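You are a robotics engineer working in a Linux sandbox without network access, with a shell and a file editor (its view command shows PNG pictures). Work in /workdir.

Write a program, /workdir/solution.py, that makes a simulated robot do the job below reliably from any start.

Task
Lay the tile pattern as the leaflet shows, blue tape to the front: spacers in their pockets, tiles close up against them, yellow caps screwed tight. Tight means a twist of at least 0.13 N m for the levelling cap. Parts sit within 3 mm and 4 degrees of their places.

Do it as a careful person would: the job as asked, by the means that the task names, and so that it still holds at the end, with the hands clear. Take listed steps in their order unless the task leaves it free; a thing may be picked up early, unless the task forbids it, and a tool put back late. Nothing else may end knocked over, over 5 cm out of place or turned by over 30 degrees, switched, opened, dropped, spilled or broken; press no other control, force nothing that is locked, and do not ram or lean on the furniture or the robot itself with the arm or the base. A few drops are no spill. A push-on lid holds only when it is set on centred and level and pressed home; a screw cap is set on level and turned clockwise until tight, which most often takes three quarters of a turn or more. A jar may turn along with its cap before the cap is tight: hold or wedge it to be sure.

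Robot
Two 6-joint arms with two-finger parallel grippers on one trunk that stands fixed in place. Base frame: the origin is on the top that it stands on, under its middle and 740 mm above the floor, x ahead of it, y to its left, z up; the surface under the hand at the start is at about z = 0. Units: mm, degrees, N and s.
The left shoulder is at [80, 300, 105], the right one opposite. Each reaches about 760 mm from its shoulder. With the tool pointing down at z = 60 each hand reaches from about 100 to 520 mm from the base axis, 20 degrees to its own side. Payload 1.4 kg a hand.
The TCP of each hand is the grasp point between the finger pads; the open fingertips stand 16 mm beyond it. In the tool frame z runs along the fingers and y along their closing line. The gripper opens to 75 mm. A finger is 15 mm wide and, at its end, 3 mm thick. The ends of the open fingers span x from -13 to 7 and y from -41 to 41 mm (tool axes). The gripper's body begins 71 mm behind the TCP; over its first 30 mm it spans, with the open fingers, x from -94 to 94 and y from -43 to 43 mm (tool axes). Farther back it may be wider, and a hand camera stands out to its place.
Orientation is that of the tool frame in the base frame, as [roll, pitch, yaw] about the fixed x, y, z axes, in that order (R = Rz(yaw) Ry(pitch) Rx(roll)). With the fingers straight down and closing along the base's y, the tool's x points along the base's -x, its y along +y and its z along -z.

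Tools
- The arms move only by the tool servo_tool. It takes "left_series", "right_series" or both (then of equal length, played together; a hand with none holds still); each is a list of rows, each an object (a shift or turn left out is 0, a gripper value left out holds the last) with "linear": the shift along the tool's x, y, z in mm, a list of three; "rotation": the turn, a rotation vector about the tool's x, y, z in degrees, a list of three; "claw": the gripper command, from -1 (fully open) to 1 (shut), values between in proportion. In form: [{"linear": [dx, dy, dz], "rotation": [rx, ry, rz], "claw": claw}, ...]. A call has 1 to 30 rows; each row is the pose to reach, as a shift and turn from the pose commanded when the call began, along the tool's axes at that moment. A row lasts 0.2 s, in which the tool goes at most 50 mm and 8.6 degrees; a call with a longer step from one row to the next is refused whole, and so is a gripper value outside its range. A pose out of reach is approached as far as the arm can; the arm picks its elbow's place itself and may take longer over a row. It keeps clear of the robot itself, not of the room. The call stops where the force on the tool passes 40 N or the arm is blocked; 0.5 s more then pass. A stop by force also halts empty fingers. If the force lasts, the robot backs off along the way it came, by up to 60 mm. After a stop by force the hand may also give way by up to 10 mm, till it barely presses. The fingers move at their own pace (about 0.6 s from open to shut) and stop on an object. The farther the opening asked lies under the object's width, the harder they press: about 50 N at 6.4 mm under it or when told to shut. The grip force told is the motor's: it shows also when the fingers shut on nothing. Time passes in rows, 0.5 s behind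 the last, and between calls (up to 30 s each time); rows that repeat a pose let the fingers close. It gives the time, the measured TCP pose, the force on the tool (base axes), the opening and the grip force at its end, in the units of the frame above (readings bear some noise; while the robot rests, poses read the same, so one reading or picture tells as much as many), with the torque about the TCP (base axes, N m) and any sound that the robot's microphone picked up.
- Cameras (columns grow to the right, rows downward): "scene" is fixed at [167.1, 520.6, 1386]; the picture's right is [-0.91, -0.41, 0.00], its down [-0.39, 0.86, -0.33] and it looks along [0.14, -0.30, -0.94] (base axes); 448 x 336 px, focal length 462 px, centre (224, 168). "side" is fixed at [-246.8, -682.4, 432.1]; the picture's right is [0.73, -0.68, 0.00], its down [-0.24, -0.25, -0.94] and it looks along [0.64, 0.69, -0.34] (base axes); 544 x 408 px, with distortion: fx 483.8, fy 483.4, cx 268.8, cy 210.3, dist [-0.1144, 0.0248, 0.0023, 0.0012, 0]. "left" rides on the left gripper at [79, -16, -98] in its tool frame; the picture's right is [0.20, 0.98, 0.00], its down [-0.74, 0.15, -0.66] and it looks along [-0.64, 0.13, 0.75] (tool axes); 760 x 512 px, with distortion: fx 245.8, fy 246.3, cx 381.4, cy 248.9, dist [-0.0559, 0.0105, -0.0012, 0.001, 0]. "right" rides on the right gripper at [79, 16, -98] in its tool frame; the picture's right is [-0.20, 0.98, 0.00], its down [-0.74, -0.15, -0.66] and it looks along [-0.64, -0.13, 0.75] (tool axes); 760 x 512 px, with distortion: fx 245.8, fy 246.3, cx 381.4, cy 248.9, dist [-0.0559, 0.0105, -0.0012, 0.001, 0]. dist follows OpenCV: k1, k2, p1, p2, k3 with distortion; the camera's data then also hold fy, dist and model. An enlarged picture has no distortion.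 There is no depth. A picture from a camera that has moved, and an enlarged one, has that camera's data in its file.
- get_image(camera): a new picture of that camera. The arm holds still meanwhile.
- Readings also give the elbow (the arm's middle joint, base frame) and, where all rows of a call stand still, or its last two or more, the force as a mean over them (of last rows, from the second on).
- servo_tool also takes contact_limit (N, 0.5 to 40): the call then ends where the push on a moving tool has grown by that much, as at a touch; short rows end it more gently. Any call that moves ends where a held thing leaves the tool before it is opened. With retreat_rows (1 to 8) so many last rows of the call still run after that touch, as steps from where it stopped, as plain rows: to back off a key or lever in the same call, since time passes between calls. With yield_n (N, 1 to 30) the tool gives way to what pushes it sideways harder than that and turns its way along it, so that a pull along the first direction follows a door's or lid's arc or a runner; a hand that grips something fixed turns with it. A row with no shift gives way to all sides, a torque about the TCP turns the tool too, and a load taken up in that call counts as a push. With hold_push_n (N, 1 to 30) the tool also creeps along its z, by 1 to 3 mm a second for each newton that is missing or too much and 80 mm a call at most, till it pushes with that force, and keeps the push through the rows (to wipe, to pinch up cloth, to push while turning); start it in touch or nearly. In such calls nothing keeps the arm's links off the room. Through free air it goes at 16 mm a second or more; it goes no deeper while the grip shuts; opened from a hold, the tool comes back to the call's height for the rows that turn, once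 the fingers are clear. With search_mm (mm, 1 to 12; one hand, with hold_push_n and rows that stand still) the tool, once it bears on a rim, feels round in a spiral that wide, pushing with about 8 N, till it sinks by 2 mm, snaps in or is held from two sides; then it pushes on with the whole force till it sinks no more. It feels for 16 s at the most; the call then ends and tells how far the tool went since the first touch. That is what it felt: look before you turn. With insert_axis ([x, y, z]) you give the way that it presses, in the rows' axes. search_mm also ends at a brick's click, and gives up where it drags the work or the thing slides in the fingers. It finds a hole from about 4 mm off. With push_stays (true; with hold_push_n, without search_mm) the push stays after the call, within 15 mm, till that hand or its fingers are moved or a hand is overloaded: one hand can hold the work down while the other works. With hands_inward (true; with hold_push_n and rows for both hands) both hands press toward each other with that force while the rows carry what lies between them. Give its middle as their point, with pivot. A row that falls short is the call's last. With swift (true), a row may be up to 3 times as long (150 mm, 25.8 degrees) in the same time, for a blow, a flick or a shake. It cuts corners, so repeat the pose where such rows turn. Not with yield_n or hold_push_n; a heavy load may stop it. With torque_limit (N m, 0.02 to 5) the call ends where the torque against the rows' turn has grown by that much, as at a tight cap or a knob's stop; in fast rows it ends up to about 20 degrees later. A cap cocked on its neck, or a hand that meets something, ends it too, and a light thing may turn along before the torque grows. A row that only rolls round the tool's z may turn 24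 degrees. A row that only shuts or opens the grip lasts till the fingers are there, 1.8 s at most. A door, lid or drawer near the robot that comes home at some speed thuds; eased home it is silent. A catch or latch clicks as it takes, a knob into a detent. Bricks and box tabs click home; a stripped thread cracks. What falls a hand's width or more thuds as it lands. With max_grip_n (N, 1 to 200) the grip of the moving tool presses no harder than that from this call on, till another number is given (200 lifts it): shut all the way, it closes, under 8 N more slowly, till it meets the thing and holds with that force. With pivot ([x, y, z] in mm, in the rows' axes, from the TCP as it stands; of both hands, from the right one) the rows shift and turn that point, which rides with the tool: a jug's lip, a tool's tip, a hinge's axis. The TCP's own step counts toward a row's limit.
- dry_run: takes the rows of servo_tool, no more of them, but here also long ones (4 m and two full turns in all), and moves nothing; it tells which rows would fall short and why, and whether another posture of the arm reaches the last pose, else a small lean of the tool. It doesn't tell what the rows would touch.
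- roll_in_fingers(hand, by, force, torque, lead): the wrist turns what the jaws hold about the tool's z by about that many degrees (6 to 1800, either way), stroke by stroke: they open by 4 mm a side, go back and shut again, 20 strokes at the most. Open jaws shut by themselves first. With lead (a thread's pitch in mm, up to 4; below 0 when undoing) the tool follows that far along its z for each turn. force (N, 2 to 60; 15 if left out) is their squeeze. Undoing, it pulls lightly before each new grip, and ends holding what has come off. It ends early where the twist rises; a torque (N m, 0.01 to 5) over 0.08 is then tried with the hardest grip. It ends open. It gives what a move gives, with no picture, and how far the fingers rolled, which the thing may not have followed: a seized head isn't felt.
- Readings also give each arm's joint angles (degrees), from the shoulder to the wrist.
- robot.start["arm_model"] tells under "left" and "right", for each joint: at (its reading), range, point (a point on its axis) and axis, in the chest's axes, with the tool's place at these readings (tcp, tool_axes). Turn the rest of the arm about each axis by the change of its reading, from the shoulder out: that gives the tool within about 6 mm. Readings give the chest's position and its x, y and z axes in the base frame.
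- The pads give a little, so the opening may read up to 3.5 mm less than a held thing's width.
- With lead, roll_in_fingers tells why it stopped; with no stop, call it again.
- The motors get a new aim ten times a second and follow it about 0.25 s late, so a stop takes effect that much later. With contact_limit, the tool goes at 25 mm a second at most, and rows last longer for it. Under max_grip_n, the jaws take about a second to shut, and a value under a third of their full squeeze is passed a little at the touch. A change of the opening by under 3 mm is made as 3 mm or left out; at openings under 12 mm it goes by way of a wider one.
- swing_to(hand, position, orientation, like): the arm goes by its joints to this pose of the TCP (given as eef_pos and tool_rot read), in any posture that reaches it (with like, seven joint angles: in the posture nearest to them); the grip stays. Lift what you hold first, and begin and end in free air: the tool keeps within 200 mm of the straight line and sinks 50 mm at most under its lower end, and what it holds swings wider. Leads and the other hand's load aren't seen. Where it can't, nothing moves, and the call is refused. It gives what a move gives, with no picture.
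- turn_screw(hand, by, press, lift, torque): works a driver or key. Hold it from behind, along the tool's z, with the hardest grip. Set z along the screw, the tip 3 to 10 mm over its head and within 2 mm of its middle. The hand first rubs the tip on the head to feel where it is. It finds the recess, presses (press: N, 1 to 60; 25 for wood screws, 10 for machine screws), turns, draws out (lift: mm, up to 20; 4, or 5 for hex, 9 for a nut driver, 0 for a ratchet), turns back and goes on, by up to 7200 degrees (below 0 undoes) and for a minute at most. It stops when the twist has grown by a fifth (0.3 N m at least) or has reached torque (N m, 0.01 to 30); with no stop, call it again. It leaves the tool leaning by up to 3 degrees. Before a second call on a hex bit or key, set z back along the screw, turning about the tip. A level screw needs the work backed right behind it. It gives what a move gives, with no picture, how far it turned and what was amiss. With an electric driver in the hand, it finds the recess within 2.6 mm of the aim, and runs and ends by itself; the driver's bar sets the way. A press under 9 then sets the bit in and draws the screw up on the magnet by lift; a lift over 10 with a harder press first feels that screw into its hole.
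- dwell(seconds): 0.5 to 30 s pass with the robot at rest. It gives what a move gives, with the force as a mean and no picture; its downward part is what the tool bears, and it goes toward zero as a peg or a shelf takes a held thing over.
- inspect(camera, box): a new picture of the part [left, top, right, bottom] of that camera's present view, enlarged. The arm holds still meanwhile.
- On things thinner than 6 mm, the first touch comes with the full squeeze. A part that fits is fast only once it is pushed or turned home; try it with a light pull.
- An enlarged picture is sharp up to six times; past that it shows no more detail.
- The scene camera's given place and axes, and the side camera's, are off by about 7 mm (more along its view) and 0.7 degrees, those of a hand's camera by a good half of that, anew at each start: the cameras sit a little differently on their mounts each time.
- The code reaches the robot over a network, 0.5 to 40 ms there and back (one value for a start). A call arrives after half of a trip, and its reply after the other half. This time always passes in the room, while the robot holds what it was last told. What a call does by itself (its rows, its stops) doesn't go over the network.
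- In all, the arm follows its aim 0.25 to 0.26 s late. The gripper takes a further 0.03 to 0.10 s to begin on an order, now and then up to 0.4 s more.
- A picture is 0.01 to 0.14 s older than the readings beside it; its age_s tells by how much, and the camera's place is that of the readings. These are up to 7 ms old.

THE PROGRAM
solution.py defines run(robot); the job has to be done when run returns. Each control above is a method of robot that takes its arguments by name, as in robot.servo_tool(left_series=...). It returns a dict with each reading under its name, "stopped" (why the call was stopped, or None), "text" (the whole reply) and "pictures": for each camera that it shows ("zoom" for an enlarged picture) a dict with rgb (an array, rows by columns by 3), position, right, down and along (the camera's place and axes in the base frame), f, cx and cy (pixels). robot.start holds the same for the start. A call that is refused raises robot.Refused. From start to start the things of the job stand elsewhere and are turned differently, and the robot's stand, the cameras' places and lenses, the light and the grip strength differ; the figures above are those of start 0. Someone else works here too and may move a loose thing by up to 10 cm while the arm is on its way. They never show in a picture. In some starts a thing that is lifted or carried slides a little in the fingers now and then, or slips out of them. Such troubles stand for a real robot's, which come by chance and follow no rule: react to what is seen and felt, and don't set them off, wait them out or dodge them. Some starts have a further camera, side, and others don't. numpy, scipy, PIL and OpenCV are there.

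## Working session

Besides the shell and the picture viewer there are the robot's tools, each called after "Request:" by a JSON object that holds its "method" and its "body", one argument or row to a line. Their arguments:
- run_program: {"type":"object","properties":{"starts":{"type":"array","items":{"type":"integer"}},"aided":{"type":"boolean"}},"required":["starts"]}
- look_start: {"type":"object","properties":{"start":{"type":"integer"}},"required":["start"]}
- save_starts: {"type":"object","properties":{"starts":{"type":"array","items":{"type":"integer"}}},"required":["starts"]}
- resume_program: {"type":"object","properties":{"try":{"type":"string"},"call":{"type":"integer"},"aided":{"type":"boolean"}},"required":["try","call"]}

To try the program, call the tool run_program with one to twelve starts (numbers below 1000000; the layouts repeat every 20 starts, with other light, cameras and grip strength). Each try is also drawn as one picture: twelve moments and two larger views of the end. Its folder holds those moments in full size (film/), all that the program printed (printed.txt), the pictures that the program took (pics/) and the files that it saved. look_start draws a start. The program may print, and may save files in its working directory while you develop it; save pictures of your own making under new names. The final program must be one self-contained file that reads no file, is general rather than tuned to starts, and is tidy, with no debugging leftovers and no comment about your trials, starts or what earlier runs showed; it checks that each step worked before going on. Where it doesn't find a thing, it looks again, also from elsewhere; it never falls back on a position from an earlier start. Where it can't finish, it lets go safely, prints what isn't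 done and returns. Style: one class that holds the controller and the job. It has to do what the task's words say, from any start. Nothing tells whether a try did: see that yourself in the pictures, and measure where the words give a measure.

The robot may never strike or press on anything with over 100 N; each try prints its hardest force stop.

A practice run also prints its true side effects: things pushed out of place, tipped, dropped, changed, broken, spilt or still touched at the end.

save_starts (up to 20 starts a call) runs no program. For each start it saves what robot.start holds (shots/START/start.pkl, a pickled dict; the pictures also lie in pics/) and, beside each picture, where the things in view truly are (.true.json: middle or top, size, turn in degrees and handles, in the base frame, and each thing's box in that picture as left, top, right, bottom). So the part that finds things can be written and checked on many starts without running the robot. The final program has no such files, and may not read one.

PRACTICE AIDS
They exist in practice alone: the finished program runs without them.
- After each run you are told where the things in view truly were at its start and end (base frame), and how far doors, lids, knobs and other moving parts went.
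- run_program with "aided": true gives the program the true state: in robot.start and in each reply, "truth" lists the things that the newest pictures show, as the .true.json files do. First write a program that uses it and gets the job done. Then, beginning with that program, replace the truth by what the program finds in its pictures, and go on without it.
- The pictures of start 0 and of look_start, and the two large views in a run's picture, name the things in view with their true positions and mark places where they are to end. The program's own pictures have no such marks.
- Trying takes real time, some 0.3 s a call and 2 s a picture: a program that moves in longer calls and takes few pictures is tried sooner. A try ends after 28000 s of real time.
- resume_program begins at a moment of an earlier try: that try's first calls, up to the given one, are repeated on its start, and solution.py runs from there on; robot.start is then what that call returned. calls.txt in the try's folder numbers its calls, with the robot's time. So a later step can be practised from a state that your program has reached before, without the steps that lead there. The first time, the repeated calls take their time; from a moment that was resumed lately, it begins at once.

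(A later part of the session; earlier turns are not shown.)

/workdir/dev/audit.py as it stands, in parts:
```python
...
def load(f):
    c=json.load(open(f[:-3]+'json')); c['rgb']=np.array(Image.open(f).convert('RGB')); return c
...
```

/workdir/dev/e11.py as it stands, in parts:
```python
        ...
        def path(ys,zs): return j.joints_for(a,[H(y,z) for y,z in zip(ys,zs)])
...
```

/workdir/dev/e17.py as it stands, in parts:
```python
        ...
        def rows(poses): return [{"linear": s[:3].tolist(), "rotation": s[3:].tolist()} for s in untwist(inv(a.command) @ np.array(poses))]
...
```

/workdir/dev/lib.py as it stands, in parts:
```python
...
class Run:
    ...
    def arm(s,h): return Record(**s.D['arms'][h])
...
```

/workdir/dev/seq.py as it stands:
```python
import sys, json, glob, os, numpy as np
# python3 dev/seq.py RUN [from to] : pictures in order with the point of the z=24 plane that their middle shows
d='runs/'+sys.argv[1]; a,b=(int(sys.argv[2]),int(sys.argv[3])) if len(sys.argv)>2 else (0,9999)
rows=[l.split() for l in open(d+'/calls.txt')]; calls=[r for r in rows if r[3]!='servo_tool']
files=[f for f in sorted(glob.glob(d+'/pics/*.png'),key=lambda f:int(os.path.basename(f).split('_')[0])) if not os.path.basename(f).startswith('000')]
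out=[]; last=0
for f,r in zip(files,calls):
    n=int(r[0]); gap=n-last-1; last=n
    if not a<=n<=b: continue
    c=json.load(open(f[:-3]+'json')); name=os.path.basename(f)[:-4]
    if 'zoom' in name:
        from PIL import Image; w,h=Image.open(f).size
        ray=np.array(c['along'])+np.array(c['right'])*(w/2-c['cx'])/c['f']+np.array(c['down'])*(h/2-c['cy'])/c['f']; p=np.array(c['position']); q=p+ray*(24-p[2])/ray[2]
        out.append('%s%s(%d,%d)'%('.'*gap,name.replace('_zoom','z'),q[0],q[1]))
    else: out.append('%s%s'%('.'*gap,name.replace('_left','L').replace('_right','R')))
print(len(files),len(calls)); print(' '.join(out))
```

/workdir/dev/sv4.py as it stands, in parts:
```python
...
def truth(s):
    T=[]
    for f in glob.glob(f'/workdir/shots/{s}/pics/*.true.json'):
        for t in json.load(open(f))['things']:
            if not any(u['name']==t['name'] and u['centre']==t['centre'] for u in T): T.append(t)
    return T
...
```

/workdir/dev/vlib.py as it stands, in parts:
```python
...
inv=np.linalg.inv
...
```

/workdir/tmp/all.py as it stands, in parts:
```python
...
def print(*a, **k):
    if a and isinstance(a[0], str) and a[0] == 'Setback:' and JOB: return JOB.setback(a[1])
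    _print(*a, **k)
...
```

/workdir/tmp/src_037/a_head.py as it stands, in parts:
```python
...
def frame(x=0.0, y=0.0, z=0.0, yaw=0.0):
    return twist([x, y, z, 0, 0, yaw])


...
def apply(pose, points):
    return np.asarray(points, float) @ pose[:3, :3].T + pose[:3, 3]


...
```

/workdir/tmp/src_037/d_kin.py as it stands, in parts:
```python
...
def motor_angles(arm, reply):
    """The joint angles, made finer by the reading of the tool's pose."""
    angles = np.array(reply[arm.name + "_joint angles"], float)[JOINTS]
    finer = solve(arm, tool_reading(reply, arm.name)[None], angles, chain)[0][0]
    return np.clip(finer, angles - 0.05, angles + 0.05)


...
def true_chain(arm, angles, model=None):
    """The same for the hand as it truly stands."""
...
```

View /workdir/tmp/a.png

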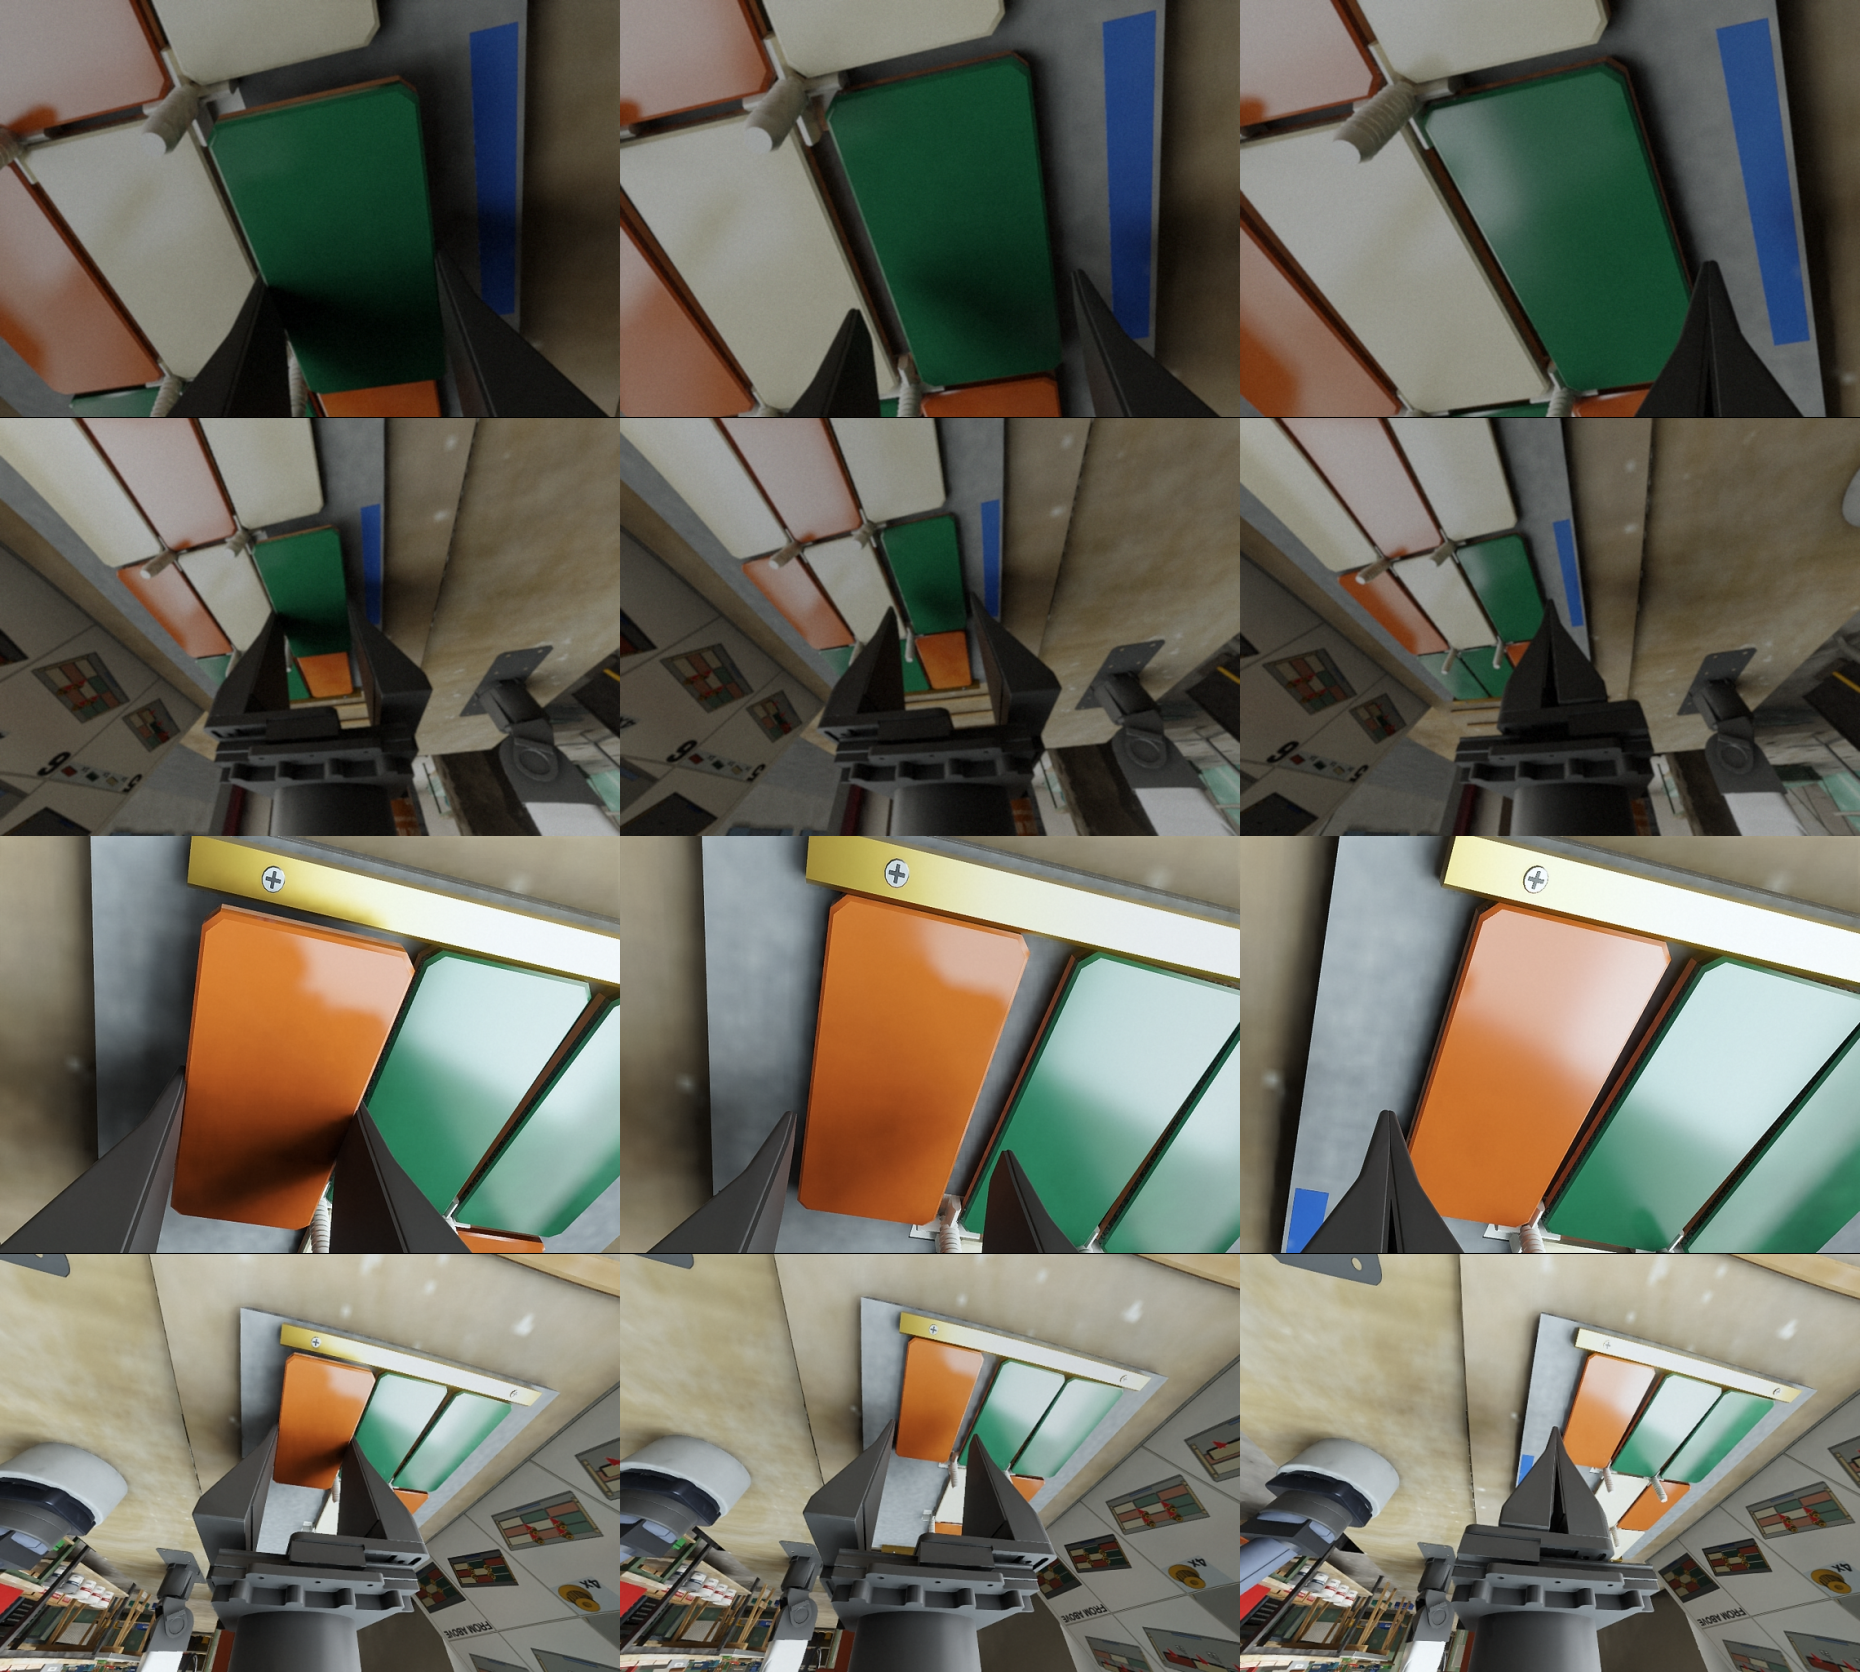

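```bash
cd /workdir; cat > tmp/rel.py <<'EOF'
import sys; sys.path.insert(0,'/workdir/dev')
from lib import *
np.set_printoptions(precision=1,suppress=True,linewidth=220,sign=' ')
for d in sorted(glob.glob('runs/%s_start*'%sys.argv[1])):
    r=Run(d); T=pickle.load(open(d+'/truth.pkl','rb')) if os.path.exists(d+'/truth.pkl') else []; board=None; TT={}
    for n,stack,things in T:
        things=things['things'] if isinstance(things,dict) else things
        board=next((t for t in things if t['name']=='backer board'),board)
        if not board: continue
        B=frame(*board['centre'][:2],0,board['yaw']); TT[n]={}
        for t in things:
            u,v,_=apply(inv(B),t['centre'])
            if 'tile' in t['name'] and abs(u)<170 and abs(v)<120: TT[n][(round(u/104),round(v/54))]=np.array([u,v,t['centre'][2],(t['yaw']-board['yaw']+45)%90-45])
    calls={e['n']:e for e in r.log if e['kind']=='call'}; views=[e for e in r.log if e['kind']=='view']; print(d)
    for n,e in calls.items():
        h='left' if 'left_series' in e['k'] else 'right'; rows=e['k'].get(h+'_series',[{}])
        if len(rows)==1 and abs(rows[0].get('claw',9)-(1-56/37.5))<1e-3 and n-1 in calls and n+1 in calls:
            v0=[v for v in views if v['tag'][0]<n][-1]; v1=[v for v in views if v['tag'][0]>n][0]; a=r.arm(h); Bi=inv(v0['board'])
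            P=[(Bi@true_chain(a,motor_angles(a,calls[m]['r'])[None])[0][0]@[0,0,16,1])[:3] for m in(n-1,n,n+1)]
            if abs(P[0][1])<30 or abs(P[0][1])>70: continue
            s=np.sign(P[0][1]); k=(round(P[0][0]/104),0); t0,t1=TT.get(v0['tag'][0],{}),TT.get(v1['tag'][0],{})
            F=Bi[:3,:3]@calls[n-1]['r'][h+'_ft_force']
            print(n,h[0],'tips out %.1f z %.1f'%(s*P[0][1]-54,P[0][2]),'open',(P[1]-P[0])*[1,s,1],'lift',(P[2]-P[1])*[1,s,1],'w %.1f'%calls[n]['r'][h+'_gripper_width'],'F',F*[1,s,1],'| own',(t1.get((k[0],s),np.zeros(4))-[104*k[0],54*s,0,0])[[0,1,3]]*[1,s,1],'| mid',(t1[k]-t0[k])[[0,1,3]]*[1,s,1] if k in t0 and k in t1 else '')
EOF
python3 tmp/rel.py 032
```

```text
runs/032_start402
207 l tips out 5.7 z 1.4 open [ 0.3 -0.5 -2.1] lift [  0.6   0.2  30. ] w 56.3 F [ 2.9  3.2  2.9] | own [ 0.  4.  0.] | mid [ 0. -1.  0.]
249 r tips out 5.3 z 0.0 open [-1.9 -0.7  0.2] lift [  0.7   1.7  27.5] w 56.3 F [ 2.  -3.1  2.4] | own [-1.  6.  0.] | mid [ 0.  0.  0.]
299 l tips out 3.8 z 1.4 open [-0.4  0.4 -0.5] lift [-0.9 -1.4 21.9] w 56.3 F [ 1.5  3.8  4.5] | own [ 0.  5.  0.] | mid [ 0.  0.  0.]
334 l tips out 5.5 z -0.9 open [-0.1  0.4  0.1] lift [ 0.3 -0.8 26.6] w 56.4 F [ 0.3 -0.1  6.1] | own [-0.  6.  0.] | mid [ 0. -0.  0.]
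363 r tips out 5.8 z 0.5 open [ 0.2  0.  -1.2] lift [ 1.6 -1.9 28. ] w 56.3 F [-1.7 -2.4  3.8] | own [-0.  5.  0.] | mid [ 0. -0.  0.]
397 r tips out 4.2 z -0.7 open [-0.6  0.4 -0.2] lift [ 2.3 -1.9 25.6] w 56.3 F [-0.7 -1.   3.2] | own [-0.  4.  0.] | mid [ 0. -1.  0.]
runs/032_start403
235 l tips out 5.4 z 0.4 open [-0.5 -0.1 -1. ] lift [-2.2  1.4 29.7] w 56.2 F [-0.3 -0.6  2.1] | own [ 0.   4.8  0. ] | mid [ 0.  0.  0.]
269 r tips out 5.7 z 2.1 open [-0.7  0.8  0.1] lift [ 0.7 -0.4 25.7] w 56.2 F [-1.2  2.1  3.3] | own [ 0.   3.2 -1. ] | mid [ 0.  0.  0.]
343 l tips out 4.7 z 0.5 open [-0.1  1.   1.2] lift [-3.5  2.1 24.1] w 56.2 F [ 1.6  0.7  7.1] | own [ 1.  3.  0.] | mid [ 0.  0. -1.]
363 l tips out 4.0 z -0.7 open [ 0.6 -0.   0.4] lift [-1.8 -1.  27.9] w 56.2 F [ 1.5  1.   4.6] | own [-1.  3.  0.] | mid [ 0.  0. -1.]
385 l tips out 4.6 z 2.3 open [-0.7  0.9  0.3] lift [ 0.3 -3.5 27.3] w 56.2 F [ 1.2  1.1  4. ] | own [-0.1  7.2  0. ] | mid [ 0. -0.  0.]
413 r tips out 5.0 z 0.9 open [ 0.5 -0.2 -0.6] lift [-0.9  1.  26.9] w 56.0 F [-3.3 -1.8  5.6] | own [-0.   6.8  0. ] | mid [ 0. -0.  0.]
449 l tips out 6.0 z 2.0 open [-0.6 -0.2  0.5] lift [-0.3 -0.9 25.8] w 56.2 F [-1.5 -1.6  8.5] | own [-1.  6. -1.] | mid [ 0. -0.  0.]
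runs/032_start408
185 l tips out 6.9 z 1.1 open [ 0.   0.8 -1.2] lift [-2.3  0.3 31. ] w 56.3 F [ 0.3  1.4  2.9] | own [ 0.  6.  0.] | mid [ 0.  0.  0.]
216 r tips out 7.0 z 4.0 open [ 0.4 -0.2 -0.2] lift [ 1.6 -1.8 23.8] w 56.3 F [-4.7  4.6  2.9] | own [ 0.  7.  0.] | mid [ 0.  0.  0.]
245 l tips out 5.5 z -0.1 open [-0.  -0.9 -0.1] lift [-1.1  1.1 27.1] w 56.3 F [-0.3  2.1  4.4] | own [ 0.  5.  0.] | mid [ 0. -1.  0.]
273 l tips out 3.7 z 1.1 open [ 0.1  1.   0.2] lift [-1.  -3.9 28.2] w 56.3 F [ 1.4 -0.2  4.9] | own [ 1.  5.  0.] | mid [ 0. -0.  0.]
297 r tips out 4.6 z -0.4 open [ 0.2 -0.4 -0.9] lift [ 0.4 -0.2 30.3] w 56.3 F [-1.2  0.3  2.7] | own [-0.  5.  0.] | mid [ 0. -0.  0.]
323 r tips out 2.0 z 2.6 open [-0.1  0.4 -0.1] lift [-0.7 -0.3 24.8] w 56.3 F [-2.  -1.1  2.1] | own [ 1.  3.  0.] | mid [ 0. -2.  0.]
runs/032_start512
180 l tips out 3.1 z -0.5 open [-0.2  2.6  0.6] lift [ 2.2 -1.3 26.2] w 56.2 F [-0.5  0.6  7.9] | own [-0.3  6.6 -1. ] | mid [ 0.  0.  0.]
207 l tips out 5.6 z 0.2 open [-0.1  0.4  0.7] lift [  0.6   0.8  26.4] w 56.2 F [ 1.6 -1.5  4.6] | own [ 0.   5.5 -1. ] | mid [ 0.  0.  0.]
241 l tips out 2.4 z -0.4 open [ 0.4 -0.4 -0.2] lift [  0.1   2.7  29.4] w 56.2 F [ 0.7  0.6  3.7] | own [-0.1  5.1  0. ] | mid [ 0.1 -1.   0. ]
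261 l tips out 7.1 z 3.2 open [-0.8 -0.2 -2.1] lift [  2.7   1.   30.3] w 56.2 F [ 1.8  0.3  3.1] | own [-0.   5.5  0. ] | mid [ 0. -0.  0.]
289 r tips out 5.8 z 3.7 open [-0.5 -0.6  0. ] lift [  1.    2.4  28.6] w 56.2 F [ 4.7 -4.8  1.2] | own [ 0.2  4.6  0. ] | mid [ 0. -0.  0.]
319 l tips out 4.8 z 2.6 open [ 0.  -0.3 -0.5] lift [ 1.3 -0.8 28. ] w 56.2 F [ 1.9  0.7  6.1] | own [ 0.1  5.1 -1. ] | mid [ 0.9 -2.   0. ]
runs/032_start515
210 l tips out 7.7 z 1.0 open [-0.2 -1.1 -2. ] lift [  0.    1.8  31.2] w 56.3 F [ 1.2  1.1  3.3] | own [ 0.  5.  0.] | mid [ 0.  0.  0.]
240 r tips out 6.9 z 3.5 open [-0.8  0.4  0.3] lift [  2.8   1.2  25.4] w 56.3 F [ 0.1  1.4  1.3] | own [-1.  5.  0.] | mid [ 0. -1.  0.]
288 l tips out 1.7 z -0.6 open [ 0.6  0.1  1. ] lift [-0.3  0.5 26.8] w 56.3 F [ 2.7  2.   5. ] | own [ 0.  5.  0.] | mid [ 0.  0.  0.]
314 l tips out 3.4 z 1.2 open [ 0.2  0.9  0.5] lift [-0.1 -1.8 28.3] w 56.3 F [ 0.8  1.1  3.9] | own [-0.  6.  0.] | mid [ 0. -0.  0.]
343 r tips out 4.1 z 1.0 open [ 0.1  1.  -0.2] lift [ 2.2 -1.  28.6] w 56.3 F [-0.6 -0.7  3.2] | own [-0.  3.  0.] | mid [ 1. -1.  1.]
371 r tips out 5.8 z 1.5 open [ 0.2 -0.4 -0.1] lift [ 1.1 -1.4 25.4] w 56.3 F [-0.9 -1.3  2.2] | own [-0.  5.  0.] | mid [ 0. -0.  0.]
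runs/032_start516
212 l tips out 4.3 z 1.0 open [ 0.8  0.2 -1.2] lift [  0.2   0.1  24.2] w 56.0 F [-3.2 -1.1  3.7] | own [-0.5  4.2  1. ] | mid [ 0.  0.  0.]
242 r tips out 3.3 z 4.0 open [-0.4  0.5 -1. ] lift [-1.4 -0.9 25.8] w 56.0 F [ 1.9 -2.   1.5] | own [-1.3  4.6  0. ] | mid [ 0.  0.  0.]
270 l tips out 5.9 z -0.1 open [-0.3  0.6  0.1] lift [ 0.4 -0.5 27.5] w 56.0 F [-0.8 -0.2  4.3] | own [ 0.2  5.3  0. ] | mid [ 0.  0.  0.]
302 l tips out 9.8 z 5.1 open [ 1.2 -0.8 -4.4] lift [-0.1  1.1 31.6] w 56.0 F [-0.4  0.7  3. ] | own [-0.7  6.1  0. ] | mid [ 0. -0.  0.]
333 l tips out 6.1 z 3.1 open [-0.3  0.  -1.3] lift [-1.8 -0.2 29.5] w 56.0 F [-2.1  0.9  0.9] | own [ 1.   7.6  1. ] | mid [ 0. -0.  0.]
421 l tips out 6.4 z -0.4 open [ 0.1 -0.5 -0.1] lift [-0.5  1.3 30.7] w 56.2 F [-1.8  2.1  3.5] | own [ 0.9  4.4  0. ] | mid [ 0. -0.  0.]
runs/032_start522
217 l tips out 6.1 z 0.1 open [-0.2  0.6 -0.4] lift [ 0.5 -0.  27.5] w 56.2 F [ 1.2  1.   5.1] | own [-1.  6.  0.] | mid [ 0.  0.  0.]
314 r tips out 3.9 z 1.5 open [-0.1 -0.2 -0.7] lift [  1.4   2.3  28.5] w 56.2 F [ 0.4  2.6  4.1] | own [ 0.  5.  0.] | mid [ 0. -1.  0.]
351 l tips out 5.3 z 1.2 open [-0.1 -0.1  0.1] lift [-0.1 -0.  23.3] w 56.2 F [ 0.8  0.5  1.1] | own [-1.  7.  0.] | mid [ 0.  0.  0.]
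381 l tips out 2.1 z 2.2 open [ 0.2 -0.3 -0.8] lift [  0.    0.5  30.1] w 56.2 F [ 1.2 -0.8  4.3] | own [-1.  4.  0.] | mid [-1. -0.  0.]
415 r tips out 6.5 z 0.7 open [ 0.6 -0.4 -0.7] lift [ 0.9 -1.  28.9] w 56.2 F [-2.9 -2.3  3.7] | own [-0.  5.  0.] | mid [ 0. -0.  0.]
560 r tips out 5.2 z 0.5 open [ 0.1 -0.9  0.5] lift [ 3.1 -0.9 22.2] w 56.2 F [-1.4 -0.6  2.7] | own [-1.  5.  0.] | mid [ 0. -0.  0.]
runs/032_start538
247 l tips out 6.5 z 2.3 open [-0.6 -0.9 -2.4] lift [-0.9  3.1 31. ] w 56.1 F [ 0.6  1.2  3. ] | own [ 0.  5.  0.] | mid [ 0.  0.  0.]
276 r tips out 7.1 z 2.4 open [-0.1 -0.5 -1.3] lift [-0.1  0.5 29.7] w 56.1 F [-2.6  4.2  3.4] | own [ 0.  6.  0.] | mid [ 0.  0.  0.]
326 l tips out 1.4 z 2.7 open [ 0.3 -0.1 -0.1] lift [-2.2  1.4 26.3] w 56.1 F [ 2.3  3.5  3.5] | own [ 0.  5.  0.] | mid [ 0.  0.  0.]
357 l tips out 5.7 z 0.4 open [-0.9  0.7  0.3] lift [-0.1 -2.3 28.8] w 56.1 F [ 0.7  0.4  3.9] | own [-0.  6.  0.] | mid [ 0. -0.  0.]
384 r tips out 1.8 z 1.6 open [-0.1 -0.1 -1.8] lift [ 0.7 -0.1 28.7] w 56.1 F [-1.8 -1.   4. ] | own [-0.  4.  0.] | mid [ 0. -1.  0.]
412 r tips out 3.6 z 1.7 open [-0.4  0.2  0.1] lift [  1.    0.   25.1] w 56.1 F [-1.7 -0.4  0.7] | own [-0.  5.  0.] | mid [ 0. -0.  0.]
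```

```bash
cd /workdir; python3 dev/seq.py 038_start716 190 620
```

```text
257 257
224z(351,9) ..227z(486,321) ...232L 233z(298,-85) .235L 236z(295,-74) ......243L 244z(289,-70) .......253L 254z(291,-71) ....259L 260z(293,-72) ..264z(484,-253) ...268R 269z(287,124) .271R 272z(286,113) .....278R 279z(283,107) .......288R 289z(288,107) .......297R 298z(288,107) ......306R 307z(289,107) ..310z(378,316) ...314L 315z(281,19) .318L 319z(284,31) .....325L 326z(278,32) .....332L 333z(281,31) .335z(484,452) ...340L 341z(394,136) .343L 344z(393,149) .....350L 351z(389,153) ....356L 357z(377,152) .....364L 365z(376,152) ..368z(261,394) ....373L 374z(414,-69) .376L 377z(422,-61) .....384L 385z(416,-52) ..388R 389z(393,-46) ..392R 393z(413,-82) ..397R 398z(396,-44) ..401R 402z(413,-82) ..405R 406z(395,-45) ..409R 410z(413,-82) ..414R 415z(396,-44) ..418R 419z(412,-81) ..422R 423z(396,-45) ..426R 427z(413,-82) ..431R 432z(396,-45) ..435R 436z(413,-81) ..439R 440z(396,-46) ..443R 444z(413,-82) ..448R 449z(396,-45) ..452R 453z(414,-83) ..456R 457z(396,-45) ..460R 461z(413,-83) ..465R 466z(396,-45) ..469R 470z(413,-82) ..473R 474z(396,-46) ..477R 478z(415,-82) ..482R 483z(396,-44) ..486R 487z(413,-82) ....492R 493z(408,-83) ..496R 497z(390,-44) ....502R 503z(391,-46) ..507z(271,314) .....513L 514z(412,28) .516L 517z(408,42) .......525L 526z(399,47) ....531L 532z(387,47) ..536z(391,-393) ...540R 541z(355,2) .....547R 548z(367,-10) .550R 551z(363,-7) .......559z(360,-4) ......567z(361,-6) ....572z(363,-6) ......579z(362,-7) .....585z(363,-8) ....590z(365,-10) ......598z(365,-10) ....603z(365,-10) ..............618R 619z(368,-13) .621z(480,-376) ....626R 627z(304,-4) ......635R 636z(313,-14) .638R 639z(311,-16) .....645z(308,-11) .....651z(309,-11) ....656z(309,-13) ....662z(310,-13) ....667z(311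,-14) ....672z(311,-14)
```

```bash
cd /workdir; wc -l src/*.py; cat src/h_work.py
```

```text
  130 src/a_head.py
  151 src/b_shapes.py
  366 src/c_vision.py
  157 src/d_kin.py
  143 src/e_motion.py
  255 src/f_look.py
  143 src/g_plan.py
  313 src/h_work.py
    4 src/z_run.py
 1662 total

    # Taking and setting down

    def take(self, part, route):
        """Grips a part after a close look at it."""
        arm, kind = route.arm, part.kind
        self.travel(arm, frame(z=HEIGHT[kind] - GRIP[kind].tips + 22) @ part.pose @ route.grip, opening=route.opening)
        view = self.look_closely(arm, kind, part.pose, margin=16)
        if not self.sight_part([view], part, *((9, 4) if tilt_of(part.pose) > 5 else (14, 1))):
            self.forget(part)
            raise RuntimeError(f"the {kind} is not where it was")
        self.confirm_colour(view, part)
        self.aim(arm, part.pose @ route.grip, 2)
        self.set_fingers(arm, 0, max_grip_n=200)
        if not self.holds(arm, part):
            self.forget(part)
            raise RuntimeError(f"the fingers missed the {kind}")
        in_hand = inv(self.hand(arm)) @ part.pose
        part.in_hand = frame(y=-apply(in_hand, [0, 0, GRIP[kind].tips])[1]) @ in_hand
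        arm.held, arm.taken_at = part, Record(hand=self.hand(arm), pose=self.hand(arm) @ part.in_hand)

    def holds(self, arm, part):
        return -5 < self.opening(arm) - GRIP[part.kind].width < 3

    def sight_both(self, arm, place):
        """Sees the held part and the board; gives the hand's pose that has the part at the place."""
        part = arm.held
        if not self.holds(arm, part):
            raise RuntimeError(f"the {part.kind} has slipped out of the fingers")
        part.pose = self.hand(arm) @ part.in_hand
        views = [self.look(arm), self.look_closely(arm, part.kind, part.pose, self.board @ place)]
        self.sight_board(views)
        self.sight_held(arm, views[1:])
        return self.board @ place @ inv(part.in_hand)

    def lower(self, arm, place, top, bottom, allowed):
        """Taps the held part down from top to bottom over a place, till the hand gets within allowed of the bottom."""
        part, bias = arm.held, np.zeros(2)
        for attempt in range(12):
            goal = self.sight_both(arm, place) if attempt % 3 == 2 else self.board @ place @ inv(part.in_hand)
            self.move(arm, frame(*bias, top) @ goal, frame(*bias, top) @ goal, frame(*bias, bottom) @ goal, step=5)
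            landed = (self.hand(arm) @ part.in_hand - self.board @ place)[:3, 3]
            if landed[2] < bottom + allowed:
                return
            bias = np.clip(bias - 0.5 * landed[:2], -3, 3)
            self.move(arm, frame(z=top - landed[2]) @ levelled(self.hand(arm) @ part.in_hand) @ inv(part.in_hand))
        raise RuntimeError(f"the {part.kind} does not go down")

    def set_down(self, arm, place, rise, press):
        """Lowers the held part from that height into a place on the board, aiming press beyond it, and lets go once it is down."""
        part = arm.held
        approach = OVER_STEMS if part.kind == "tile" else rise
        self.travel(arm, frame(z=approach + 5) @ levelled(self.board, self.level) @ place @ inv(part.in_hand))
        if approach > rise:
            goal = self.sight_both(arm, place)
            self.move(arm, frame(z=approach + 5) @ goal, frame(z=rise + 5) @ goal)
        self.aim(arm, frame(z=rise) @ self.sight_both(arm, place), 1.6)
        if rise > 20:
            self.lower(arm, place, rise, rise - 11, 4.5)
            rise = min(rise - 11, 13)
        tips_below = max(-apply(inv(part.in_hand), [7, 0, FINGERTIP])[2], 0)
        self.lower(arm, place, rise, tips_below - press, press + 2.4)
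        self.let_go(arm)
        self.check(arm, part, place[2, 3])

    def let_go(self, arm):
        """Opens the fingers and lifts them clear."""
        part, kind = arm.held, arm.held.kind
        part.pose = self.hand(arm) @ part.in_hand
        self.set_fingers(arm, GRIP[kind].loose)
        arm.held = part.in_hand = None
        self.lift(arm, HEIGHT[kind] - GRIP[kind].tips + 22)

    def lift(self, arm, height):
        self.move(arm, frame(z=height) @ true_chain(arm, arm.goal[None])[0][0])

    def check(self, arm, part, level):
        """Measures where a part lies on the board, at about this level; looks again from higher up if need be."""
        for reach, tilt in ((6, 3), (14, 6)):
            views = [self.look(arm), self.look_closely(arm, part.kind, part.pose, margin=reach + 2)]
            self.sight_board(views, part)
            if part.kind == "tile" and self.sight_part(views[1:], part, reach, 0.15, level) or self.sight_part(views[1:], part, reach, tilt):
                return
            self.lift(arm, 20)
        if not part.slot:
            self.forget(part)
        raise RuntimeError(f"the {part.kind} is not where it was set down")

    def offset(self, part, place):
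        """A part's shift from a place, its turn from it and its tilt."""
        pose = inv(self.board @ place) @ part.pose
        return pose[:3, 3], wrap(yaw_of(pose), 360 / GRIP[part.kind].alike) * (part.kind != "cap"), tilt_of(pose)

    def sits(self, part, place, slack=0):
        shift, turn, tilt = self.offset(part, place)
        return norm(shift[:2]) < 2.4 + slack and shift[2] < 2.2 and abs(turn) < 3.2 + slack and tilt < 3.5 + slack

    # Pushing and screwing home

    def push_home(self, slot):
        """Pushes a tile of an outer row against its spacers with the shut fingers; if it jams, at the end that lags."""
        part, side = slot.part, np.sign(slot.home[1, 3])
        lag, last_gap, farthest = 1.8 if slot.home[0, 3] else 3.5, np.inf, 34
        for _ in range(6):
            shift, turn, _ = self.offset(part, slot.home)
            gap, slope = side * shift[1], side * np.radians(turn)
            if gap + 45 * slope * -np.sign(slot.home[0, 3] or -slope) < 0.7 and gap < 1.1 and abs(turn) < 2:
                return
            jammed = gap > last_gap - 0.5 and abs(turn) > 1
            along = farthest * np.sign(slope) if jammed else np.clip(1040 * slope / max(gap, 0.5), -farthest, farthest)
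            way = gap + slope * along + lag
            touch = self.board @ slot.home @ frame(shift[0] + along + np.clip(along, -5, 5), side * (28.6 + gap + slope * along), 1)
            start, near, end = (touch @ frame(y=side * y) for y in (5, 0.5, -way))
            costs = {hand: np.maximum(self.efforts(arm, part, start, 8, 0), self.efforts(arm, part, end, 0, 0)) + 20 * (arm is not self.active)
                     for hand, arm in self.arms.items()}
            hand = min(costs, key=lambda name: costs[name].min())
            if costs[hand].min() == np.inf:
                farthest = abs(along) / 3
                continue
            arm, grip = self.arms[hand], grips_on("tile")[np.unravel_index(costs[hand].argmin(), costs[hand].shape)]
            above = frame(z=26) @ start @ grip
            if arm is not self.active or norm(untwist(inv(above) @ self.hand(arm)) / [1, 1, 1, 0.3, 0.3, 0.3]) > 90:
                self.travel(arm, above, opening=0)
                self.check(arm, part, 0)
                continue
            self.move(arm, above, opening=0)
            self.aim(arm, start @ grip, 1.6)
            self.move(arm, near @ grip, end @ grip, end @ grip, step=2.5)
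            self.move(arm, end @ frame(y=4 * side) @ grip, above)
            part.pose = self.board @ slot.home @ frame(shift[0], side * gap / 3, 0, yaw_of(inv(self.board @ slot.home) @ part.pose) - turn)
            self.check(arm, part, 0)
            lag, last_gap = min(lag + 0.8, 4), gap

    def turn_cap(self, stroke, axis, turns, **options):
        """Takes the hand about a cap's axis through these clockwise turns, along the thread; gives the torque on it."""
        poses = [axis @ frame(z=-CAP_PITCH * turn / 360, yaw=-turn) @ stroke.grip for turn in turns]
        self.follow(stroke.arm, self.joints_for(stroke.arm, poses, None, 4), **options)
        return self.reply[stroke.arm.name + "_ft_torque"][2]

    def screw_down(self, slot):
        """Spins a cap down in long strokes with a light grip, then tightens it degree by degree with a firm one."""
        cap, stroke = slot.part, self.stroke_for(slot)
        arm, heights, drags, stopped = stroke.arm, [np.inf], [], False
        self.travel(arm, frame(z=30) @ self.board @ levelled(inv(self.board) @ cap.pose, yaw=0) @ stroke.grip, opening=GRIP["cap"].loose)
        self.check(arm, cap, None)
        for _ in range(40):
            axis, height = self.board @ levelled(inv(self.board) @ cap.pose, yaw=0), self.offset(cap, slot.home)[0][2]
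            if norm(self.miss(arm, axis @ stroke.grip)[:3]) > 2.2:
                self.aim(arm, axis @ stroke.grip, 2)
            if height < 2 and (stopped or height > heights[-1] - 0.4):
                turned = self.tighten(stroke, axis, max(np.median(drags), 0.03))
                if turned < stroke.sweep:
                    break
            elif len(heights) > 5 and height > heights[-5] - 0.8:
                if height > CAP_SEAT - 1.5:
                    cap.slot = slot.part = None
                raise RuntimeError("the cap does not run down")
            else:
                turned, stopped = self.spin(stroke, axis)
            heights.append(height)
            self.set_fingers(arm, GRIP["cap"].loose)
            back = np.r_[np.arange(turned - 10, 0, -20), 0, 0, 0]
            sunk = frame(z=-min(CAP_PITCH * turned / 360, height))
            drags.append(-self.turn_cap(stroke, sunk @ axis, back, swift=True))
            cap.pose = sunk @ cap.pose
            if not self.sight_part([self.look_closely(arm, "cap", cap.pose)], cap, 5, 2):
                raise RuntimeError("the cap is not seen on its spacer")
        else:
            raise RuntimeError("the cap does not get tight")
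        self.set_fingers(arm, GRIP["cap"].loose)
        self.lift(arm, 30)
        self.check(arm, cap, None)

    def spin(self, stroke, axis):
        """One stroke with a grip that slips before it does harm; gives how far it went and whether the twist stopped it."""
        self.set_fingers(stroke.arm, 0, max_grip_n=10)
        turns = np.r_[2, 6, 12, 20, np.linspace(32, stroke.sweep, max(stroke.sweep - 10, 0) // 13)]
        try:
            self.turn_cap(stroke, frame(z=-1) @ axis, turns, swift=True, torque_limit=0.15)
        except RuntimeError as stop:
            if "torque" not in str(stop):
                raise
            heading = bearing((axis @ stroke.grip)[:3, 1]) - bearing(self.hand(stroke.arm)[:3, 1])
            return wrap(heading - 90) + 90, True
        return stroke.sweep, False

    def tighten(self, stroke, axis, drag):
        """Turns on till the twist, less the wrist's own drag, is enough; gives how far that was."""
        self.set_fingers(stroke.arm, 0, max_grip_n=40)
        turned, twist_felt = 0, 0
        while twist_felt < CAP_TWIST and turned < stroke.sweep:
            turned += 1.2 if twist_felt > 0.04 or turned < 5 else 3
            twist_felt = self.turn_cap(stroke, frame(z=-1) @ axis, [turned] * 4) - drag
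            if twist_felt > CAP_TWIST - 0.02:
                twist_felt = np.mean([self.turn_cap(stroke, frame(z=-1) @ axis, [turned]) for _ in range(4)]) - drag
        return turned

    # The job

    def bring(self, part, slot, route):
        """Carries a part along a route, and sees that it sits at its slot's place, if it has one."""
        self.failed_routes.append(route)
        self.take(part, route)
        self.set_down(route.arm, route.place, route.rise, 4 if slot else 0)
        if slot:
            if not self.sits(part, slot.place, 3 * (slot.place != slot.home).any()):
                raise RuntimeError(f"the {part.kind} does not sit in its place")
            part.slot, slot.part = slot, part
        self.failed_routes = []

    def stand_up(self, part, route):
        """Turns a fallen part upright in the air and lets it go just over a resting place, where it is then looked for."""
        self.failed_routes.append(route)
        self.take(part, route)
        self.travel(route.arm, route.release)
        self.let_go(route.arm)
        self.forget(part, dropped=True)

    def finish(self, slot):
        """Pushes or screws a part home, and sees that it sits there."""
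        if slot.kind == "cap":
            self.screw_down(slot)
        elif slot.kind == "tile" and slot.home[1, 3]:
            self.push_home(slot)
        if not self.sits(slot.part, slot.home):
            raise RuntimeError(f"the {slot.kind} is not home")
        shift, turn, _ = self.offset(slot.part, slot.home)
        slot.part.pose = self.board @ slot.home @ frame(*shift[:2] / 2, 0, turn / 2)
        slot.done = True

    def put_back(self, arm):
        """Sets the held part down where it was taken."""
        part, taken = arm.held, arm.taken_at
        self.travel(arm, frame(z=14) @ taken.hand)
        self.move(arm, taken.hand, taken.hand, step=5)
        self.let_go(arm)
        part.pose = taken.pose

    def recover(self):
        """Frees both hands after a setback."""
        for arm in self.arms.values():
            part = arm.held
            if part and self.holds(arm, part):
                self.put_back(arm)
            elif part:
                part.pose, part.in_hand, arm.held = self.hand(arm) @ part.in_hand, None, None
                self.forget(part, dropped=True)
            elif arm is self.active and 3 < self.opening(arm) < 70:
                self.set_fingers(arm, min(self.opening(arm) + 10, FULL_OPENING))

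    def persist(self, action, *arguments):
        """Does an action; after a setback, frees the hands and takes it up again."""
        for attempt in range(8):
            try:
                if attempt:
                    self.recover()
                return action(*arguments)
            except (RuntimeError, self.robot.Refused) as setback:
                reason = setback
                print("Setback:", reason)
        raise RuntimeError(reason)

    def advance(self, step):
        """Does the next thing that one of the leaflet's steps needs."""
        unfinished = [slot for slot in step if slot.part and not slot.done]
        if unfinished:
            return self.finish(unfinished[0])
        self.take_stock(step)
        for part in filter(has_fallen, self.parts):
            route = self.righting(part)
            if route.cost < np.inf:
                return self.stand_up(part, route)
        return self.bring(*self.next_move(step))

    def do_step(self, step):
        for _ in range(6 * len(step)):
            self.persist(self.advance, step)
            if all(slot.done for slot in step):
                return
        raise RuntimeError(f"the {step[0].kind}s don't get to their places")

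    def prepare(self):
        """Finds the board, calibrates both arms on it, and then finds the parts."""
        for arm in self.arms.values():
            self.park(arm)
        if self.board is None:
            self.find_board()
        for arm in self.arms.values():
            if not is_calibrated(arm):
                self.calibrate_arm(arm)
        for side in (-1, 1):
            for x, y in ((130, 260), (130, 410), (30, 410), (-70, 410), (-70, 260), (30, 260)):
                self.survey(self.board[:2, 3] + [x, side * y])

    def withdraw(self):
        self.recover()
        for arm in sorted(self.arms.values(), key=lambda arm: arm is not self.active):
            self.park(arm)

    def work(self):
        """Does the job, and tells what is left undone."""
        try:
            self.persist(self.prepare)
            for step in self.steps:
                self.do_step(step)
        except Exception as reason:
            print("Gave up:", reason)
        try:
            self.persist(self.withdraw)
        except RuntimeError as reason:
            print("The hands may not be clear:", reason)
        left = [f"{slot.sort} at {slot.home[:2, 3]}" for step in self.steps for slot in step if not slot.done]
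        print("Not done: " + ", ".join(left) if left else "All parts are home and the caps are tight.")
```

```bash
cd /workdir; cat src/a_head.py src/z_run.py
```

```text
"""Lays the tile pattern of the leaflet: spacers, three rows of tiles, levelling caps.

Each part is found by fitting its edges to the hand cameras' pictures. The arms are first calibrated
on the backer board; every grip and every placement is then steered by pictures taken close by.
Units are mm and degrees. Poses are 4 x 4 matrices; a part's origin is the middle of its underside,
the board's is the middle of its face, with x along the tape and the tape on the side of -y.
"""
import itertools
from types import SimpleNamespace as Record

import cv2
import numpy as np
from numpy.linalg import inv, norm
from scipy.linalg import eigh
from scipy.ndimage import gaussian_filter1d
from scipy.optimize import least_squares, linear_sum_assignment
from scipy.spatial import ConvexHull
from scipy.spatial.transform import Rotation

HANDS = ("left", "right")
SIDE = {"left": 1, "right": -1}
DOWN = np.diag([-1.0, 1.0, -1.0, 1.0])

# The kit.
PATTERN = {"middle": ("green", "cream", "red"), "back": ("green", "red", "cream"), "front": ("red", "green", "cream")}
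ROW_AT = {"middle": 0, "back": 54, "front": -54}
COLUMN_AT = (-104, 0, 104)
POCKETS = [(u, v) for u in (-52, 52) for v in (-27, 27)]
POCKET_DEPTH = 4
BOARD_THICKNESS = 12
RACK_HEIGHT = 6
HEIGHT = {"spacer": 40, "tile": 9, "cap": 24}
OVER_STEMS = 39
CAP_SEAT = 10.1
CAP_PITCH = 2.5
CAP_TWIST = 0.165
STOCK = {"spacer": 4, "cap": 4, "green": 3, "red": 3, "cream": 3}

# Grips: the width between the fingers, the tips' height over the part's underside, the openings before and after,
# the headings that the hand may have, and how many turns of the part look alike.
GRIP = {"spacer": Record(width=8, tips=22, wide=34, loose=24, headings=np.arange(0, 360, 15), alike=4),
        "tile": Record(width=50, tips=1.5, wide=75, loose=56, headings=np.array([0, 180]), alike=2),
        "cap": Record(width=25.5, tips=10.5, wide=52, loose=38, headings=np.arange(0, 360, 15), alike=24)}
LEANS = np.array([0, 4, 8, 12, 16, 20])
# A fallen part is gripped across its waist: how far up its axis that is, and how far the tips reach past the axis.
WAIST = {"spacer": Record(height=26, depth=4), "cap": Record(height=20, depth=8)}

# The arms.
JOINTS = [0, 1, 3, 4, 5, 6]
FRICTION = np.array([0.15, 0.43, 0.25, 0.28, 0.28, 0.25])
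BACKLASH = np.array([0.13, 0.05, 0.02, 0.02, 0.05, 0.04])
SWERVE = np.array([0.3, 0, 0, 0, 0.5, 0.5])
MID_POSTURE = np.array([0, 25, 80, 75, 90, 0])
MODEL_SPREAD = np.r_[[3] * 6, [1] * 6, [1.5] * 3, 3, 3, 3, 0.5, 0.5, 0.1, 1, 1, 1, 0.4, 0.4, 0.4]
# A way that costs the arm more than this is so near its limits that the part had better go by a resting place.
AWKWARD = 40
FULL_OPENING = 75
FINGERTIP = 16
# A finger's cross-sections in the tool's frame: z, the x of its far edge, its thickness.
FINGER = np.array([(-75, -70, 29), (-52, -62, 29), (-10, -28, 7.2), (16, -5, 2.7)])
# The postures from which an arm looks at the board: turn, lean, roll, height, distance before the middle.
POSTURES = [(0, 8, 0, 125, 0), (50, 5, 8, 125, 0), (20, 3, 0, 70, 50), (100, 15, -6, 90, 30), (55, 22, -8, 70, 20),
            (5, 25, 8, 110, 0), (-45, 5, -8, 80, 30), (-95, 10, 5, 100, 20)]


# Poses

def twist(vectors):
    """Poses from rows of a shift and a rotation vector."""
    vectors = np.asarray(vectors, float)
    flat = vectors.reshape(-1, 6)
    poses = np.tile(np.eye(4), (len(flat), 1, 1))
    poses[:, :3, :3] = Rotation.from_rotvec(flat[:, 3:], degrees=True).as_matrix()
    poses[:, :3, 3] = flat[:, :3]
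    return poses.reshape(vectors.shape[:-1] + (4, 4))


def untwist(poses):
    return np.concatenate([poses[..., :3, 3], Rotation.from_matrix(poses[..., :3, :3]).as_rotvec(degrees=True)], -1)


def frame(x=0.0, y=0.0, z=0.0, yaw=0.0):
    return twist([x, y, z, 0, 0, yaw])


def pitched(angles):
    return twist(np.multiply.outer(angles, np.eye(6)[4]))


def yawed(angles):
    return twist(np.multiply.outer(angles, np.eye(6)[5]))


def apply(pose, points):
    return np.asarray(points, float) @ pose[:3, :3].T + pose[:3, 3]


def bearing(vector):
    return np.degrees(np.arctan2(vector[..., 1], vector[..., 0]))


def yaw_of(pose):
    return bearing(pose[..., :3, 0])


def tilt_of(pose):
    return np.degrees(np.arccos(np.clip(pose[..., 2, 2], -1, 1)))


def wrap(angle, period=360):
    return (angle + period / 2) % period - period / 2


def levelled(pose, z=None, yaw=None):
    return frame(*pose[:2, 3], pose[2, 3] if z is None else z, yaw_of(pose) if yaw is None else yaw)


def between(first, second, count):
    """Poses on the straight way from first to second, without the first."""
    return first @ twist(np.linspace(0, 1, count + 1)[1:, None] * untwist(inv(first) @ second))


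def grid(*axes):
    return np.stack(np.meshgrid(*axes, indexing="ij"), -1).reshape(-1, len(axes)).astype(float)


def span(half, step):
    return np.arange(-(half // step), half // step + 1) * step




def run(robot):
    TileSetter(robot).work()
```

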